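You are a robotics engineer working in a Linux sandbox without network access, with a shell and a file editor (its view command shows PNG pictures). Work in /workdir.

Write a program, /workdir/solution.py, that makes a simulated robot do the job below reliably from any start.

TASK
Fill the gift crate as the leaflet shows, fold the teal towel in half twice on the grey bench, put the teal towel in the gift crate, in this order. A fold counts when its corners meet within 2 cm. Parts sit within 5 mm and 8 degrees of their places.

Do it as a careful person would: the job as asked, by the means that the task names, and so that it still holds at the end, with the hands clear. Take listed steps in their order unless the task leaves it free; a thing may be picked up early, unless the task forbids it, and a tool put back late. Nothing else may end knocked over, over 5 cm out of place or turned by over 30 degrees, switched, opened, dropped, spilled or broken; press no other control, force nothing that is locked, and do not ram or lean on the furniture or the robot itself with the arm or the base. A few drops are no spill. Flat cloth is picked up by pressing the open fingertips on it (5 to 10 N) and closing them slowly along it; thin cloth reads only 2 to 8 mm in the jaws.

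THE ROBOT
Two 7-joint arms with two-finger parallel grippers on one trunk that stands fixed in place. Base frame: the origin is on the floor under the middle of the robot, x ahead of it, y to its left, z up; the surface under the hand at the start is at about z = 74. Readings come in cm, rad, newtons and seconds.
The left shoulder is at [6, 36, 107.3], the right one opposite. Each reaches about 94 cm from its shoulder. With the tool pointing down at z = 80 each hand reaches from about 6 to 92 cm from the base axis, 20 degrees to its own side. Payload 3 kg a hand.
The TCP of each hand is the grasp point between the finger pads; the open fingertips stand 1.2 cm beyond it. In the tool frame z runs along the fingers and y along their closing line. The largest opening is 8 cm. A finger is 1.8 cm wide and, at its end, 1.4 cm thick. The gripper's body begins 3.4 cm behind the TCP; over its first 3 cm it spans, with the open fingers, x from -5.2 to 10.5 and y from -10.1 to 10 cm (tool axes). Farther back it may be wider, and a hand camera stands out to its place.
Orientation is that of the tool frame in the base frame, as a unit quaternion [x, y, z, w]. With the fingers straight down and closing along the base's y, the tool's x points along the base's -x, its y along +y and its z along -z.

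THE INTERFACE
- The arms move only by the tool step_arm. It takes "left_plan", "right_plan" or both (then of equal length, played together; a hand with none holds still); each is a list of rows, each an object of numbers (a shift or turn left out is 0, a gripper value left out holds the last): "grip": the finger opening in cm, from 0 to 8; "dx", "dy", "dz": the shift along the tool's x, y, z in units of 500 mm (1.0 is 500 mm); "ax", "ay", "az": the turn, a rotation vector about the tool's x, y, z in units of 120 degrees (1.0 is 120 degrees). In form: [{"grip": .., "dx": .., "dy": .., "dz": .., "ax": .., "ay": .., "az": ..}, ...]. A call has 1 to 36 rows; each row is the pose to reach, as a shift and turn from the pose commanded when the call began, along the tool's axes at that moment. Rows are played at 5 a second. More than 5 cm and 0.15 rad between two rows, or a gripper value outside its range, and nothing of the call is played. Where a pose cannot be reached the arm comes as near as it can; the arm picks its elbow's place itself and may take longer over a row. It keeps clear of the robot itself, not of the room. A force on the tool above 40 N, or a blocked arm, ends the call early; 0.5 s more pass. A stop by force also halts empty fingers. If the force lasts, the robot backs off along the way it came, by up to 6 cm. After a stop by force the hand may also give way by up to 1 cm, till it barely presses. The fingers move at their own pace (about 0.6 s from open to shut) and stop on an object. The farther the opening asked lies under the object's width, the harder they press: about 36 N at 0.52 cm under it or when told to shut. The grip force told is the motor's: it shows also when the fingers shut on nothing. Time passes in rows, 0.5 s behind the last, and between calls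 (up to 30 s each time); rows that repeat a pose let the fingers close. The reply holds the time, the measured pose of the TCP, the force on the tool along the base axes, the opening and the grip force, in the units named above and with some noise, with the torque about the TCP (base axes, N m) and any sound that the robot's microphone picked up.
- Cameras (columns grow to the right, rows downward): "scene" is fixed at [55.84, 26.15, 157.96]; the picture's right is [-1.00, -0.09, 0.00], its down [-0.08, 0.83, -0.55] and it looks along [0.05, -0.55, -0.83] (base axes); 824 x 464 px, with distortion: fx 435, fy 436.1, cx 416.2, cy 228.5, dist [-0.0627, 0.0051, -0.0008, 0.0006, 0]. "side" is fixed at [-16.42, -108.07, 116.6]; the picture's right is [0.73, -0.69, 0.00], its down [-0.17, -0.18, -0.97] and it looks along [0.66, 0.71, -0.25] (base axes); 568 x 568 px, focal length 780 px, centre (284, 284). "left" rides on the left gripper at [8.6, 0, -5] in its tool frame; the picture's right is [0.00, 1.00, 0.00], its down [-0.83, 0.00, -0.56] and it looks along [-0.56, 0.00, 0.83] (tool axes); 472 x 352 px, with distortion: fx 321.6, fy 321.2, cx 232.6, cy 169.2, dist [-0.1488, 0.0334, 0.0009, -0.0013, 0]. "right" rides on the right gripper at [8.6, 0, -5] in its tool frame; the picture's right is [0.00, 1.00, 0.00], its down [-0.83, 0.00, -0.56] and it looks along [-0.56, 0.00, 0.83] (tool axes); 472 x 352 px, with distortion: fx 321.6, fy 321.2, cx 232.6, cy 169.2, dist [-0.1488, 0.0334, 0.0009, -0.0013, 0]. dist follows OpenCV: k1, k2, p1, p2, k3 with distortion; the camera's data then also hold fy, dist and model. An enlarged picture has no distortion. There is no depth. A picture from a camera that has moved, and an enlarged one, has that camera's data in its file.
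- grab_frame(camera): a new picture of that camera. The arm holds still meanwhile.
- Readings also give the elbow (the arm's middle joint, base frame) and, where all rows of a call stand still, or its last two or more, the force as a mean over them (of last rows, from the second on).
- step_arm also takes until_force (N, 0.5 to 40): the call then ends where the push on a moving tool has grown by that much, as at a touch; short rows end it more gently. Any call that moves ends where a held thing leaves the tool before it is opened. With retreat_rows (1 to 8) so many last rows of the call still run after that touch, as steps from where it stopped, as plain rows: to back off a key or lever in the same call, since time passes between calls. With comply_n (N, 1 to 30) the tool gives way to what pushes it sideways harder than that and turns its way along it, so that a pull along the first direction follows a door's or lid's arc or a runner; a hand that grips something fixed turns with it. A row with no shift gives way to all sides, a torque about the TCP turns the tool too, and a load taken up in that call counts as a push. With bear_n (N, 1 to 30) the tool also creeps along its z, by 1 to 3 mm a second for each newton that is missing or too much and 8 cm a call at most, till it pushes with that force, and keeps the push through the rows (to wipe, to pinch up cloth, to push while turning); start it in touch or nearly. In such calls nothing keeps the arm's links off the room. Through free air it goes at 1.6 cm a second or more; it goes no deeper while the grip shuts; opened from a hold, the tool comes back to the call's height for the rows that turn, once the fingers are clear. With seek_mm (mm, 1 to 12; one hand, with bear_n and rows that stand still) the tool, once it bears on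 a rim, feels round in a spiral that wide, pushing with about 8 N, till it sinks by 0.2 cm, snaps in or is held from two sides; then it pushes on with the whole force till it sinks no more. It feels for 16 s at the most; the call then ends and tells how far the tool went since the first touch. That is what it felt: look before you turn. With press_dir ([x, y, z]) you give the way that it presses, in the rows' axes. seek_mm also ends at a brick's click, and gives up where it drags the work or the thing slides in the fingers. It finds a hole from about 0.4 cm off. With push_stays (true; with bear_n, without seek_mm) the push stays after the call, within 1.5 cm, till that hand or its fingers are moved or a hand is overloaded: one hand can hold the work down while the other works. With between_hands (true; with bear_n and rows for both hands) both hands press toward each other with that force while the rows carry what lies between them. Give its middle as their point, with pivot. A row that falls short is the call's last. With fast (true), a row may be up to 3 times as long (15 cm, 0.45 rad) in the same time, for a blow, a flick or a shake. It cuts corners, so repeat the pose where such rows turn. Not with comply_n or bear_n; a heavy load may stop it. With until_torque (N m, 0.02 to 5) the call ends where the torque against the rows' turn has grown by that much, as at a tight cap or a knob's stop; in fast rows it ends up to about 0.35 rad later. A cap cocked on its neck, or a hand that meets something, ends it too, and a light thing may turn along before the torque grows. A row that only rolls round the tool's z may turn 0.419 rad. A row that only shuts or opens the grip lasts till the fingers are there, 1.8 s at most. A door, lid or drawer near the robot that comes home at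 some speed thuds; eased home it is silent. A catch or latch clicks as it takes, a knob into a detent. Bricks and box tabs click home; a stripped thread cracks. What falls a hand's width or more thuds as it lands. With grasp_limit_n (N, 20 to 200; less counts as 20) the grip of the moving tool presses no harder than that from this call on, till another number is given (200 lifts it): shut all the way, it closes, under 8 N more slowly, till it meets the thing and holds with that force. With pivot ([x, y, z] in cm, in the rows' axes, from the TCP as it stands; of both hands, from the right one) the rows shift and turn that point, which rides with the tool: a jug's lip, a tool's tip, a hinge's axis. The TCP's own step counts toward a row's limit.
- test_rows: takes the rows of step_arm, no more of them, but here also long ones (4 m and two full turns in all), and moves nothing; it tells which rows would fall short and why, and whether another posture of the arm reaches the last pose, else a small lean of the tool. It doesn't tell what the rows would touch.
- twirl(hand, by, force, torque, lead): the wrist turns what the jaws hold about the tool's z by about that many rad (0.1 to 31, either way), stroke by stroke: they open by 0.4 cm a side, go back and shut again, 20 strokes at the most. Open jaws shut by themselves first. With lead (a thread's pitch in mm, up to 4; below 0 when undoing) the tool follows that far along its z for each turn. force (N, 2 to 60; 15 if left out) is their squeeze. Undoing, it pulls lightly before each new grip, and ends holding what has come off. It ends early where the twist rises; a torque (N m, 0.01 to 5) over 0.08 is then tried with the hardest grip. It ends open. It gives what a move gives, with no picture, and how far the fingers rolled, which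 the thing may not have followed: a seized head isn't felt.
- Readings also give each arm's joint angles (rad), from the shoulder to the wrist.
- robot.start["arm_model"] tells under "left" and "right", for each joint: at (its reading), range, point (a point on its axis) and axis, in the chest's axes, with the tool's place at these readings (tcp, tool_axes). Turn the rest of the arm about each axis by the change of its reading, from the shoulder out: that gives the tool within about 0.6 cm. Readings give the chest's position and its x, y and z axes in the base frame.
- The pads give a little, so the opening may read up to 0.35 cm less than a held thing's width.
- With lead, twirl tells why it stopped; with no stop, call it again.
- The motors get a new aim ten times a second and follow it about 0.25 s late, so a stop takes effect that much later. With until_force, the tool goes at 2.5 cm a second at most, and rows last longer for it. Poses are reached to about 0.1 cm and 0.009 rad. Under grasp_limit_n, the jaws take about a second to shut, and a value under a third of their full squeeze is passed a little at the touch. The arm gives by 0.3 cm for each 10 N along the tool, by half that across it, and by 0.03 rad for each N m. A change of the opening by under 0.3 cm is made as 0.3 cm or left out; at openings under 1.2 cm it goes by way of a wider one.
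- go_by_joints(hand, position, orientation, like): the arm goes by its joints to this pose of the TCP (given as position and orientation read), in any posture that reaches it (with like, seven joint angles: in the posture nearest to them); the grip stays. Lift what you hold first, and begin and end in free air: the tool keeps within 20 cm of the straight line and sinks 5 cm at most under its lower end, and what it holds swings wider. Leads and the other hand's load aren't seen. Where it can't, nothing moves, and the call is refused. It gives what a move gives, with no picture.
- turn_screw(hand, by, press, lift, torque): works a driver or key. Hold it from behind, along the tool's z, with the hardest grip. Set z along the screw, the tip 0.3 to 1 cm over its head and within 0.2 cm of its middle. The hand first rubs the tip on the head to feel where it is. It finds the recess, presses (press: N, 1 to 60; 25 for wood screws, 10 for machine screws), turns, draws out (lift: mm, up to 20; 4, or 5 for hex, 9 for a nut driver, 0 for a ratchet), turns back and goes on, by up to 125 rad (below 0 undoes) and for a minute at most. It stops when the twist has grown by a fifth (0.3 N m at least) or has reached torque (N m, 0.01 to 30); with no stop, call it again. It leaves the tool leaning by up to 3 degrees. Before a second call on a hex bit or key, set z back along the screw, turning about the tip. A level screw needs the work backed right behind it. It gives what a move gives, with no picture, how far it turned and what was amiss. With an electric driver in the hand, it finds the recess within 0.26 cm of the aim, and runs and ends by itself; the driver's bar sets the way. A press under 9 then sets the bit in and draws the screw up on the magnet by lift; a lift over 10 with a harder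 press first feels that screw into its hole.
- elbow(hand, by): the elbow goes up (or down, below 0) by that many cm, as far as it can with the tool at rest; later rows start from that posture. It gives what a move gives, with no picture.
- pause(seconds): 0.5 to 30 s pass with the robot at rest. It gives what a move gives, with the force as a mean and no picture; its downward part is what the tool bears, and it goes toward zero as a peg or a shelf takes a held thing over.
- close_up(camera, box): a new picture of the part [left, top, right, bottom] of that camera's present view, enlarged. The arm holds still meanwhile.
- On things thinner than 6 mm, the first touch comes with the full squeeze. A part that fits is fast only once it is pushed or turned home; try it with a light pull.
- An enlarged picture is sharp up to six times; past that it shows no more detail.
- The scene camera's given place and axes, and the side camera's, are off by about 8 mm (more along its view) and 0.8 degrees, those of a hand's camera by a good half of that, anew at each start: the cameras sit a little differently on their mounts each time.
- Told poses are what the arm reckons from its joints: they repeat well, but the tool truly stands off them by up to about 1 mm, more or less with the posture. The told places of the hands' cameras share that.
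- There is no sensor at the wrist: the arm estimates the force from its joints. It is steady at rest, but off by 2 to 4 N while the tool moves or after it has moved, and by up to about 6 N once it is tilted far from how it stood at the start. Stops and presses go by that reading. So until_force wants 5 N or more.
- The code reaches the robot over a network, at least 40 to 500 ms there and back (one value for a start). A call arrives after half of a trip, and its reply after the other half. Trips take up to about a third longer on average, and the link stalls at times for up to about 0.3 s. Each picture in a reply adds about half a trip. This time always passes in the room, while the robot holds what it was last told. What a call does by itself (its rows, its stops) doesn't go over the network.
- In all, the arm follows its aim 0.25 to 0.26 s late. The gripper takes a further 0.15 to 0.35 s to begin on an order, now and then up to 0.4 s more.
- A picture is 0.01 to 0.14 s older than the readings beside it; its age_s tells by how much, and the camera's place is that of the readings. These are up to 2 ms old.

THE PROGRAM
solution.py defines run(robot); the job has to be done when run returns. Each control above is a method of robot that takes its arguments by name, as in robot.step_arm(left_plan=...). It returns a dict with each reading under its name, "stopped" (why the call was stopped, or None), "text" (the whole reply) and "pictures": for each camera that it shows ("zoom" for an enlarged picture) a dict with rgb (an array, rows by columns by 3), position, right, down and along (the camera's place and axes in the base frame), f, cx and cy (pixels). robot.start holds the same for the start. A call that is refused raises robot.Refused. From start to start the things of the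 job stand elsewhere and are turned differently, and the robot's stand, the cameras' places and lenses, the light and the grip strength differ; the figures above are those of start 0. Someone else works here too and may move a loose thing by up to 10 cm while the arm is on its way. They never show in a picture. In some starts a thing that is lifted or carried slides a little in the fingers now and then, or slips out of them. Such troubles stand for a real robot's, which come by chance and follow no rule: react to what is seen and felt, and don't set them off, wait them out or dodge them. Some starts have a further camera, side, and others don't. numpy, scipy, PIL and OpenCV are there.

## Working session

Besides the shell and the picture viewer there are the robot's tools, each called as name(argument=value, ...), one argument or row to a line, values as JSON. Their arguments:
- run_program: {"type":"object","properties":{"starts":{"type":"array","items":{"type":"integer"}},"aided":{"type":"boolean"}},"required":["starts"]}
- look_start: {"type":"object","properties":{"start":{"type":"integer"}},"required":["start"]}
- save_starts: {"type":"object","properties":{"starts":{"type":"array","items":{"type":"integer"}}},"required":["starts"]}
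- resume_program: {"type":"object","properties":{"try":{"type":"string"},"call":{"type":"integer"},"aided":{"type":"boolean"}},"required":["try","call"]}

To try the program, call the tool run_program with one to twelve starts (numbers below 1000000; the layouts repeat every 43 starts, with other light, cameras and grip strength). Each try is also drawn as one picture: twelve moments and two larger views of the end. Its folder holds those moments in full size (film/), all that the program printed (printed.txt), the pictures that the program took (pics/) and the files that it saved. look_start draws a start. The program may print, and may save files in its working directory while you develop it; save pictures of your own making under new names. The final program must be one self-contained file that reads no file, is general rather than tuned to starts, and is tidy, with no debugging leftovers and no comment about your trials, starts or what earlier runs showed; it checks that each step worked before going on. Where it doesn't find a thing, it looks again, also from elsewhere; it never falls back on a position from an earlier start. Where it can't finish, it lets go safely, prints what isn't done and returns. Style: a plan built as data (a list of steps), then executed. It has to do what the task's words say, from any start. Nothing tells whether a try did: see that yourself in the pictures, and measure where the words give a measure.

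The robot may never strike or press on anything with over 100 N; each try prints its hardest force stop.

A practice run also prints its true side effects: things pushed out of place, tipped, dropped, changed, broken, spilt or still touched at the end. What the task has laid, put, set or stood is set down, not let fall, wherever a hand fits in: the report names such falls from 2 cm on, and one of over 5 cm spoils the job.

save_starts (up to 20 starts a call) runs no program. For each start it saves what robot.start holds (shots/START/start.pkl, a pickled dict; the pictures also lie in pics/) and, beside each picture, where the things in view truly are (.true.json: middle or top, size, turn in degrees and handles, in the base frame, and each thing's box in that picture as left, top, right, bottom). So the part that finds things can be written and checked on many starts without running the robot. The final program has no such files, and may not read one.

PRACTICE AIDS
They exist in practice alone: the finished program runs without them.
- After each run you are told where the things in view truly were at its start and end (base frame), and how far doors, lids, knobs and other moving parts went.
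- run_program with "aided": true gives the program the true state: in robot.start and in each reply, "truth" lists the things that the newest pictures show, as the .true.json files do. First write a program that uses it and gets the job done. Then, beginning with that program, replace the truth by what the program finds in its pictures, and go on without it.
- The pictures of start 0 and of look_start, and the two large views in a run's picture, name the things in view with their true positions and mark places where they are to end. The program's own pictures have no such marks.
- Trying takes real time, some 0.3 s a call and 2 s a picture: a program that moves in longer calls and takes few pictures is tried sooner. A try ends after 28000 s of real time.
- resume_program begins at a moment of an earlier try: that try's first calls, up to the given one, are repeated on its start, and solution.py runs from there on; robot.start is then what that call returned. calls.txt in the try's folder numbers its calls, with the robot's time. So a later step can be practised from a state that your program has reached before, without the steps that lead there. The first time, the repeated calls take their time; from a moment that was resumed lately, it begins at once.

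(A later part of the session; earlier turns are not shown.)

run_program(
  starts=[100,106,107,108,109,110,112,113],
  aided=true,
)

```text
start 100: the program ran to its end; ended at 678 s after 374 calls; force stops 0; side effects: none; picture: runs/030_start100/film.png
truly, at the start (base frame, cm): gift crate middle [55.7, -24.9, 76.5], turned -89.0 degrees; small shampoo bottle middle [57.9, -47.7, 78.8], turned -90.0 degrees; small body wash bottle middle [63.6, -44.5, 78.8], turned -90.0 degrees; small lotion bottle middle [57.9, -41.3, 78.8], turned -90.0 degrees; hand cream jar middle [41.2, -41.8, 76.6], turned -90.0 degrees; guest soap carton middle [52.2, -44.5, 77.5], turned -90.0 degrees; lip balm middle [51.5, -51.4, 77.3], turned 20.0 degrees; scent roller middle [47.0, -40.3, 78.4], turned -90.0 degrees; nail brush carton middle [45.1, -52.5, 76.6], turned 14.0 degrees; gift card middle [68.9, -44.5, 78.9], turned -90.0 degrees; teal towel middle [53.1, 4.5, 76.2], its own corners [[48.6, -1.0, 76.1], [50.1, 7.2, 74.2], [47.0, 2.6, 74.4], [66.6, -0.5, 74.3]], 24% lying open; grey bench top [73.5, -38.5, 74.0], turned -90.0 degrees; gift crate top [49.2, -25.0, 74.6], turned -89.0 degrees; toiletries holder middle [54.1, -44.5, 75.7], turned -90.0 degrees
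truly, at the end (base frame, cm): gift crate middle [55.7, -24.9, 76.5], turned -89.0 degrees; small shampoo bottle middle [57.9, -47.7, 78.8], turned -90.0 degrees; small body wash bottle middle [51.0, -30.9, 76.2], turned 60.0 degrees; small lotion bottle middle [68.1, -26.5, 79.4], turned -140.0 degrees; hand cream jar middle [68.4, -32.0, 77.2], turned -52.0 degrees; guest soap carton middle [52.2, -44.5, 77.5], turned -90.0 degrees; lip balm middle [51.5, -51.4, 77.3], turned 20.0 degrees; scent roller middle [47.0, -40.3, 78.4], turned -90.0 degrees; nail brush carton middle [45.1, -52.5, 76.6], turned 14.0 degrees; gift card middle [72.3, -24.6, 81.3], turned -90.0 degrees; teal towel middle [53.1, 4.5, 76.2], its own corners [[48.6, -1.0, 76.1], [50.1, 7.2, 74.2], [47.0, 2.6, 74.4], [66.6, -0.5, 74.3]], 24% lying open; grey bench top [73.5, -38.5, 74.0], turned -90.0 degrees; gift crate top [49.2, -25.0, 74.6], turned -89.0 degrees; toiletries holder middle [54.1, -44.5, 75.7], turned -90.0 degrees
Stopped: the body wash bottle does not go into its place. Not done: put the body wash bottle in its place; put the shampoo bottle in its place; put the nail brush carton in its place; put the lip balm in its place; put the scent roller in its place; put the soap carton in its place; check the filled crate

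start 106: the program ran to its end; ended at 562 s after 362 calls; force stops 0; side effects: none; picture: runs/030_start106/film.png
truly, at the start (base frame, cm): gift crate middle [72.8, -18.7, 76.5], turned -92.0 degrees; small shampoo bottle middle [77.9, -42.7, 78.8], turned -90.0 degrees; small body wash bottle middle [83.6, -39.5, 78.8], turned -90.0 degrees; small lotion bottle middle [77.9, -36.3, 78.8], turned -90.0 degrees; hand cream jar middle [61.2, -36.8, 76.6], turned -90.0 degrees; guest soap carton middle [72.2, -39.5, 77.5], turned -90.0 degrees; lip balm middle [71.2, -46.5, 77.3], turned -149.0 degrees; scent roller middle [67.0, -35.3, 78.4], turned -90.0 degrees; nail brush carton middle [67.0, -42.0, 77.0], turned -90.0 degrees; gift card middle [88.9, -39.5, 78.9], turned -90.0 degrees; teal towel middle [71.9, 14.0, 76.2], its own corners [[65.6, 9.8, 75.9], [69.4, 17.3, 74.2], [63.4, 16.4, 74.3], [83.8, 6.0, 74.4]], 24% lying open; gift crate top [66.3, -18.5, 74.6], turned -92.0 degrees
truly, at the end (base frame, cm): gift crate middle [72.7, -18.8, 76.5], turned -92.0 degrees; small shampoo bottle middle [85.5, -11.2, 79.4], turned -102.0 degrees; small body wash bottle middle [85.3, -16.1, 79.4], turned -140.0 degrees; small lotion bottle middle [85.1, -20.9, 79.4], turned -32.0 degrees; hand cream jar middle [84.9, -26.6, 77.2], turned -91.0 degrees; guest soap carton middle [72.2, -39.5, 77.5], turned -90.0 degrees; lip balm middle [79.2, -17.4, 78.3], turned -86.0 degrees; scent roller middle [63.0, -54.6, 74.9], turned 73.0 degrees; nail brush carton middle [79.0, -26.1, 77.6], turned -92.0 degrees; gift card middle [89.3, -19.4, 81.3], turned -92.0 degrees; teal towel middle [71.9, 14.0, 76.2], its own corners [[65.6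, 9.8, 75.9], [69.4, 17.3, 74.2], [63.4, 16.4, 74.3], [83.8, 6.0, 74.4]], 24% lying open; grey bench top [93.5, -33.5, 74.0], turned -90.0 degrees; gift crate top [66.2, -18.5, 74.6], turned -92.0 degrees
Stopped: the scent roller does not go into its place. Not done: put the scent roller in its place; put the soap carton in its place; check the filled crate

start 107: the program ran to its end; ended at 387 s after 222 calls; force stops 0; side effects: none; picture: runs/030_start107/film.png
truly, at the start (base frame, cm): gift crate middle [55.2, -5.1, 76.5], turned -87.0 degrees; small shampoo bottle middle [57.9, -27.7, 78.8], turned -90.0 degrees; small body wash bottle middle [63.6, -24.5, 78.8], turned -90.0 degrees; small lotion bottle middle [57.9, -21.3, 78.8], turned -90.0 degrees; hand cream jar middle [41.2, -21.8, 76.6], turned -90.0 degrees; guest soap carton middle [52.2, -24.5, 77.5], turned -90.0 degrees; lip balm middle [41.2, -28.5, 77.7], turned -90.0 degrees; scent roller middle [47.0, -20.3, 78.4], turned -90.0 degrees; nail brush carton middle [47.0, -27.0, 77.0], turned -90.0 degrees; gift card middle [68.9, -24.5, 78.9], turned -90.0 degrees; teal towel middle [51.1, 26.4, 76.1], its own corners [[48.2, 15.6, 74.4], [48.9, 29.5, 74.2], [44.3, 30.4, 74.9], [60.8, 17.0, 74.3]], 25% lying open; grey bench top [73.5, -18.5, 74.0], turned -90.0 degrees; gift crate top [48.7, -5.4, 74.6], turned -87.0 degrees; toiletries holder middle [54.1, -24.5, 75.7], turned -90.0 degrees; gift set leaflet middle [87.4, -6.5, 87.3], turned -85.0 degrees
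truly, at the end (base frame, cm): gift crate middle [55.4, -5.2, 76.5], turned -87.0 degrees; small shampoo bottle middle [67.4, 3.6, 79.4], turned -13.0 degrees; small body wash bottle middle [67.8, -1.2, 79.4], turned -157.0 degrees; small lotion bottle middle [67.9, -6.1, 79.4], turned -24.0 degrees; hand cream jar middle [68.3, -11.8, 77.2], turned -135.0 degrees; guest soap carton middle [61.5, 2.1, 78.1], turned -87.0 degrees; lip balm middle [61.9, -3.1, 78.3], turned -81.0 degrees; scent roller middle [61.9, -6.7, 79.0], turned 110.0 degrees; nail brush carton middle [62.3, -11.8, 77.6], turned -87.0 degrees; gift card middle [72.2, -4.2, 81.3], turned -87.0 degrees; teal towel middle [51.1, 26.4, 76.1], its own corners [[48.2, 15.6, 74.4], [48.9, 29.5, 74.2], [44.3, 30.4, 74.9], [60.8, 17.0, 74.3]], 25% lying open; grey bench top [73.5, -18.5, 74.0], turned -90.0 degrees; gift crate top [48.9, -5.5, 74.6], turned -87.0 degrees; toiletries holder middle [54.0, -24.4, 75.7], turned -90.0 degrees

start 108: the program ran to its end; ended at 209 s after 119 calls; force stops 0; side effects: none; picture: runs/030_start108/film.png
truly, at the start (base frame, cm): gift crate middle [60.6, -19.4, 76.5], turned -90.0 degrees; small shampoo bottle middle [62.9, -42.7, 78.8], turned -90.0 degrees; small body wash bottle middle [68.6, -39.5, 78.8], turned -90.0 degrees; small lotion bottle middle [62.9, -36.3, 78.8], turned -90.0 degrees; hand cream jar middle [46.2, -36.8, 76.6], turned -90.0 degrees; guest soap carton middle [57.2, -39.5, 77.5], turned -90.0 degrees; lip balm middle [41.8, -46.6, 77.3], turned 122.0 degrees; scent roller middle [52.0, -35.3, 78.4], turned -90.0 degrees; nail brush carton middle [52.0, -42.0, 77.0], turned -90.0 degrees; gift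 card middle [73.9, -39.5, 78.9], turned -90.0 degrees; teal towel middle [64.2, 14.9, 76.1], its own corners [[56.9, 12.5, 75.1], [62.5, 19.1, 74.2], [56.2, 18.7, 74.3], [73.8, 4.2, 74.3]], 24% lying open; grey bench top [78.5, -33.5, 74.0], turned -90.0 degrees; gift crate top [54.1, -19.5, 74.6], turned -90.0 degrees; toiletries holder middle [59.1, -39.5, 75.7], turned -90.0 degrees; gift set leaflet middle [91.5, -30.1, 87.3], turned -94.0 degrees
truly, at the end (base frame, cm): gift crate middle [60.5, -19.4, 76.5], turned -90.0 degrees; small shampoo bottle middle [62.9, -42.7, 78.8], turned -90.0 degrees; small body wash bottle middle [69.4, -17.1, 78.6], turned 107.0 degrees; small lotion bottle middle [73.0, -21.1, 79.4], turned -21.0 degrees; hand cream jar middle [73.0, -26.8, 77.2], turned -71.0 degrees; guest soap carton middle [57.2, -39.5, 77.5], turned -90.0 degrees; lip balm middle [41.8, -46.6, 77.3], turned 122.0 degrees; scent roller middle [52.0, -35.3, 78.4], turned -90.0 degrees; nail brush carton middle [52.0, -42.0, 77.0], turned -90.0 degrees; gift card middle [77.1, -19.4, 81.3], turned -90.0 degrees; teal towel middle [64.2, 14.9, 76.1], its own corners [[56.9, 12.5, 75.1], [62.5, 19.1, 74.2], [56.2, 18.7, 74.3], [73.8, 4.2, 74.3]], 24% lying open; grey bench top [78.5, -33.5, 74.0], turned -90.0 degrees; gift crate top [54.0, -19.5, 74.6], turned -90.0 degrees; toiletries holder middle [59.1, -39.5, 75.7], turned -90.0 degrees
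Stopped: the body wash bottle cannot be taken where it lies. Not done: put the body wash bottle in its place; put the shampoo bottle in its place; put the nail brush carton in its place; put the lip balm in its place; put the scent roller in its place; put the soap carton in its place; check the filled crate

start 109: the program ran to its end; ended at 209 s after 99 calls; force stops 0; side effects: gs cream on the floor; picture: runs/030_start109/film.png
truly, at the start (base frame, cm): gift crate middle [53.2, -18.8, 76.5], turned 94.0 degrees; small shampoo bottle middle [52.9, -42.7, 78.8], turned -90.0 degrees; small body wash bottle middle [58.6, -39.5, 78.8], turned -90.0 degrees; small lotion bottle middle [52.9, -36.3, 78.8], turned -90.0 degrees; hand cream jar middle [36.2, -36.8, 76.6], turned -90.0 degrees; guest soap carton middle [47.2, -39.5, 77.5], turned -90.0 degrees; lip balm middle [43.5, -47.5, 77.3], turned -144.0 degrees; scent roller middle [42.0, -35.3, 78.4], turned -90.0 degrees; nail brush carton middle [42.0, -42.0, 77.0], turned -90.0 degrees; gift card middle [63.9, -39.5, 78.9], turned -90.0 degrees; teal towel middle [53.3, 12.2, 76.2], its own corners [[46.5, 9.5, 77.3], [52.4, 16.5, 74.2], [45.9, 14.2, 74.3], [61.2, 1.1, 74.3]], 24% lying open; grey bench top [68.5, -33.5, 74.0], turned -90.0 degrees; gift crate top [59.7, -18.3, 74.6], turned 94.0 degrees; toiletries holder middle [49.1, -39.5, 75.7], turned -90.0 degrees
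truly, at the end (base frame, cm): gift crate middle [45.1, -21.0, 76.5], turned 91.0 degrees; small shampoo bottle middle [52.9, -42.7, 78.8], turned -90.0 degrees; small body wash bottle middle [58.6, -39.5, 78.8], turned -90.0 degrees; small lotion bottle middle [52.9, -36.3, 78.8], turned -90.0 degrees; hand cream jar middle [10.5, -28.1, 2.2], turned -89.0 degrees; guest soap carton middle [47.2, -39.5, 77.5], turned -90.0 degrees; lip balm middle [43.5, -47.5, 77.3], turned -144.0 degrees; scent roller middle [42.0, -35.3, 78.4], turned -90.0 degrees; nail brush carton middle [42.0, -42.0, 77.0], turned -90.0 degrees; gift card middle [28.3, -21.2, 81.3], turned -89.0 degrees; teal towel middle [53.3, 12.2, 76.2], its own corners [[46.5, 9.5, 77.3], [52.4, 16.5, 74.2], [45.9, 14.2, 74.3], [61.2, 1.1, 74.3]], 24% lying open; grey bench top [68.5, -33.5, 74.0], turned -90.0 degrees; gift crate top [51.6, -20.9, 74.6], turned 91.0 degrees; toiletries holder middle [49.1, -39.5, 75.7], turned -90.0 degrees
Stopped: the hand cream jar was not found. Not done: put the hand cream jar in its place; put the lotion bottle in its place; put the body wash bottle in its place; put the shampoo bottle in its place; put the nail brush carton in its place; put the lip balm in its place; put the scent roller in its place; put the soap carton in its place; check the filled crate

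start 110: the program ran to its end; ended at 423 s after 237 calls; force stops 0; side effects: none; picture: runs/030_start110/film.png
truly, at the start (base frame, cm): gift crate middle [59.3, -19.5, 76.5], turned -90.0 degrees; small shampoo bottle middle [62.7, -42.0, 78.8], turned -91.0 degrees; small body wash bottle middle [68.5, -38.9, 78.8], turned -91.0 degrees; small lotion bottle middle [62.9, -35.6, 78.8], turned -91.0 degrees; hand cream jar middle [46.2, -35.7, 76.6], turned -91.0 degrees; guest soap carton middle [57.1, -38.7, 77.5], turned -91.0 degrees; lip balm middle [42.4, -47.7, 77.3], turned 173.0 degrees; scent roller middle [52.0, -34.4, 78.4], turned -91.0 degrees; nail brush carton middle [51.9, -41.1, 77.0], turned -91.0 degrees; gift card middle [73.8, -39.0, 78.9], turned -91.0 degrees; teal towel middle [66.0, 10.0, 76.3], its own corners [[58.3, 6.1, 75.1], [64.0, 13.8, 74.3], [58.6, 12.9, 74.3], [75.7, 1.2, 74.3]], 23% lying open; grey bench top [78.5, -33.5, 74.0], turned -90.0 degrees; gift crate top [52.8, -19.5, 74.6], turned -90.0 degrees; toiletries holder middle [59.0, -38.7, 75.7], turned -91.0 degrees
truly, at the end (base frame, cm): gift crate middle [59.5, -19.3, 76.5], turned -90.0 degrees; small shampoo bottle middle [72.1, -11.4, 79.4], turned 10.0 degrees; small body wash bottle middle [72.1, -16.1, 79.4], turned -149.0 degrees; small lotion bottle middle [72.0, -21.0, 79.4], turned -138.0 degrees; hand cream jar middle [71.9, -26.7, 77.2], turned -45.0 degrees; guest soap carton middle [66.0, -12.3, 78.1], turned 90.0 degrees; lip balm middle [66.0, -17.6, 78.3], turned -157.0 degrees; scent roller middle [65.9, -21.3, 79.0], turned -39.0 degrees; nail brush carton middle [65.9, -26.5, 77.6], turned -90.0 degrees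; gift card middle [76.1, -19.5, 81.3], turned -91.0 degrees; teal towel middle [66.0, 10.0, 76.3], its own corners [[58.3, 6.1, 75.1], [64.0, 13.8, 74.3], [58.6, 12.9, 74.3], [75.7, 1.2, 74.3]], 23% lying open; grey bench top [78.5, -33.5, 74.0], turned -90.0 degrees; gift crate top [53.0, -19.2, 74.6], turned -90.0 degrees; toiletries holder middle [59.0, -38.7, 75.7], turned -91.0 degrees

start 112: the program ran to its end; ended at 396 s after 268 calls; force stops 0; side effects: none; picture: runs/030_start112/film.png
truly, at the start (base frame, cm): gift crate middle [65.9, -15.0, 76.5], turned -89.0 degrees; small shampoo bottle middle [67.9, -37.7, 78.8], turned -90.0 degrees; small body wash bottle middle [73.6, -34.5, 78.8], turned -90.0 degrees; small lotion bottle middle [67.9, -31.3, 78.8], turned -90.0 degrees; hand cream jar middle [51.2, -31.8, 76.6], turned -90.0 degrees; guest soap carton middle [62.2, -34.5, 77.5], turned -90.0 degrees; lip balm middle [51.2, -38.5, 77.7], turned -90.0 degrees; scent roller middle [57.0, -30.3, 78.4], turned -90.0 degrees; nail brush carton middle [60.4, -42.7, 76.6], turned -161.0 degrees; gift card middle [78.9, -34.5, 78.9], turned -90.0 degrees; teal towel middle [62.8, 17.9, 76.3], its own corners [[57.7, 7.6, 74.3], [61.7, 21.6, 74.3], [55.8, 19.0, 74.3], [72.9, 9.0, 74.3]], 24% lying open; grey bench top [83.5, -28.5, 74.0], turned -90.0 degrees; gift crate top [59.4, -15.1, 74.6], turned -89.0 degrees; toiletries holder middle [64.1, -34.5, 75.7], turned -90.0 degrees
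truly, at the end (base frame, cm): gift crate middle [65.9, -15.0, 76.5], turned -89.0 degrees; small shampoo bottle middle [67.9, -37.7, 78.8], turned -90.0 degrees; small body wash bottle middle [73.6, -34.5, 78.8], turned -90.0 degrees; small lotion bottle middle [57.2, -57.0, 75.6], turned -112.0 degrees; hand cream jar middle [78.5, -22.2, 77.2], turned -123.0 degrees; guest soap carton middle [62.2, -34.5, 77.5], turned -90.0 degrees; lip balm middle [51.2, -38.5, 77.7], turned -90.0 degrees; scent roller middle [57.0, -30.3, 78.4], turned -90.0 degrees; nail brush carton middle [60.4, -42.7, 76.6], turned -161.0 degrees; gift card middle [82.4, -14.7, 81.3], turned -89.0 degrees; teal towel middle [62.8, 17.9, 76.3], its own corners [[57.7, 7.6, 74.3], [61.7, 21.6, 74.3], [55.8, 19.0, 74.3], [72.9, 9.0, 74.3]], 24% lying open; grey bench top [83.5, -28.5, 74.0], turned -90.0 degrees; gift crate top [59.4, -15.1, 74.6], turned -89.0 degrees; toiletries holder middle [64.1, -34.5, 75.7], turned -90.0 degrees
Stopped: the lotion bottle does not go into its place. Not done: put the lotion bottle in its place; put the body wash bottle in its place; put the shampoo bottle in its place; put the nail brush carton in its place; put the lip balm in its place; put the scent roller in its place; put the soap carton in its place; check the filled crate

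start 113: the program ran to its end; ended at 454 s after 340 calls; force stops 0; side effects: none; picture: runs/030_start113/film.png
truly, at the start (base frame, cm): gift crate middle [55.3, -14.0, 76.5], turned -89.0 degrees; small shampoo bottle middle [57.9, -37.7, 78.8], turned -90.0 degrees; small body wash bottle middle [63.6, -34.5, 78.8], turned -90.0 degrees; small lotion bottle middle [57.9, -31.3, 78.8], turned -90.0 degrees; hand cream jar middle [41.2, -31.8, 76.6], turned -90.0 degrees; guest soap carton middle [52.2, -34.5, 77.5], turned -90.0 degrees; lip balm middle [39.5, -43.3, 77.3], turned -179.0 degrees; scent roller middle [47.0, -30.3, 78.4], turned -90.0 degrees; nail brush carton middle [47.0, -37.0, 77.0], turned -90.0 degrees; gift card middle [68.9, -34.5, 78.9], turned -90.0 degrees; teal towel middle [48.1, 19.3, 76.1], its own corners [[40.5, 16.5, 75.3], [46.5, 23.7, 74.2], [40.3, 24.7, 74.3], [58.2, 9.2, 74.3]], 26% lying open; grey bench top [73.5, -28.5, 74.0], turned -90.0 degrees; gift crate top [48.8, -14.2, 74.6], turned -89.0 degrees; toiletries holder middle [54.1, -34.5, 75.7], turned -90.0 degrees
truly, at the end (base frame, cm): gift crate middle [55.3, -14.1, 76.5], turned -89.0 degrees; small shampoo bottle middle [67.6, -5.7, 79.4], turned -50.0 degrees; small body wash bottle middle [67.8, -10.5, 79.4], turned -145.0 degrees; small lotion bottle middle [67.8, -15.4, 79.4], turned -21.0 degrees; hand cream jar middle [68.1, -21.2, 77.2], turned -76.0 degrees; guest soap carton middle [52.2, -34.5, 77.5], turned -90.0 degrees; lip balm middle [47.2, -49.9, 75.0], turned -109.0 degrees; scent roller middle [47.0, -30.3, 78.4], turned -90.0 degrees; nail brush carton middle [61.9, -21.1, 77.6], turned -89.0 degrees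; gift card middle [72.1, -13.6, 81.3], turned -89.0 degrees; teal towel middle [48.1, 19.3, 76.1], its own corners [[40.5, 16.5, 75.3], [46.5, 23.7, 74.2], [40.3, 24.7, 74.3], [58.2, 9.2, 74.3]], 26% lying open; grey bench top [73.5, -28.5, 74.0], turned -90.0 degrees; gift crate top [48.8, -14.2, 74.6], turned -89.0 degrees; toiletries holder middle [54.1, -34.5, 75.7], turned -90.0 degrees
Stopped: the lip balm does not go into its place. Not done: put the lip balm in its place; put the scent roller in its place; put the soap carton in its place; check the filled crate
```

```bash
cd /workdir && ls && wc -l src/*.py dev/*.py && cat tr.sh build.sh
```

```text
bak
build.sh
col.py
col2.py
dev
ds.py
geo0.py
geo1.py
geo2.py
last.sh
mock.py
mont.py
mp.py
pics
runs
shots
solution.py
src
start0
t_c.py
t_cal.py
t_f.py
t_g.py
t_h.py
t_i.py
t_j.py
t_s.py
t_u.py
t_v.py
tr.py
tr.sh
v
   300 src/a_core.py
   383 src/b_sight.py
   152 src/c_arms.py
   258 src/d_world.py
   380 src/e_pack.py
    20 src/z_run.py
    60 dev/aid1.py
    12 dev/drop.py
    24 dev/e1.py
    13 dev/e10.py
    28 dev/e11.py
    11 dev/e12.py
    28 dev/e13.py
    31 dev/e14.py
    16 dev/e15.py
    16 dev/e16.py
    20 dev/e17.py
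    19 dev/e18.py
    13 dev/e2.py
    18 dev/e3.py
    21 dev/e4.py
     9 dev/e5.py
    20 dev/e6.py
     6 dev/e7.py
    12 dev/e8.py
    16 dev/e9.py
    59 dev/hook.py
     7 dev/t1.py
   136 dev/x0.py
    28 dev/x1.py
  2116 total
#!/bin/bash
# tr.sh RUN [grep pattern]: odd lines of the traces
for d in /workdir/runs/$1*; do echo "== $(basename $d) $(tail -1 $d/trace.txt)"; grep -E "${2:-^[0-9|]+   |REST|Error}" $d/trace.txt | cut -c1-170; done
#!/bin/bash
cd /workdir; cat src/*.py "$@" > solution.py; python -m pyflakes solution.py 2>/dev/null | head; python -c "import solution"
```

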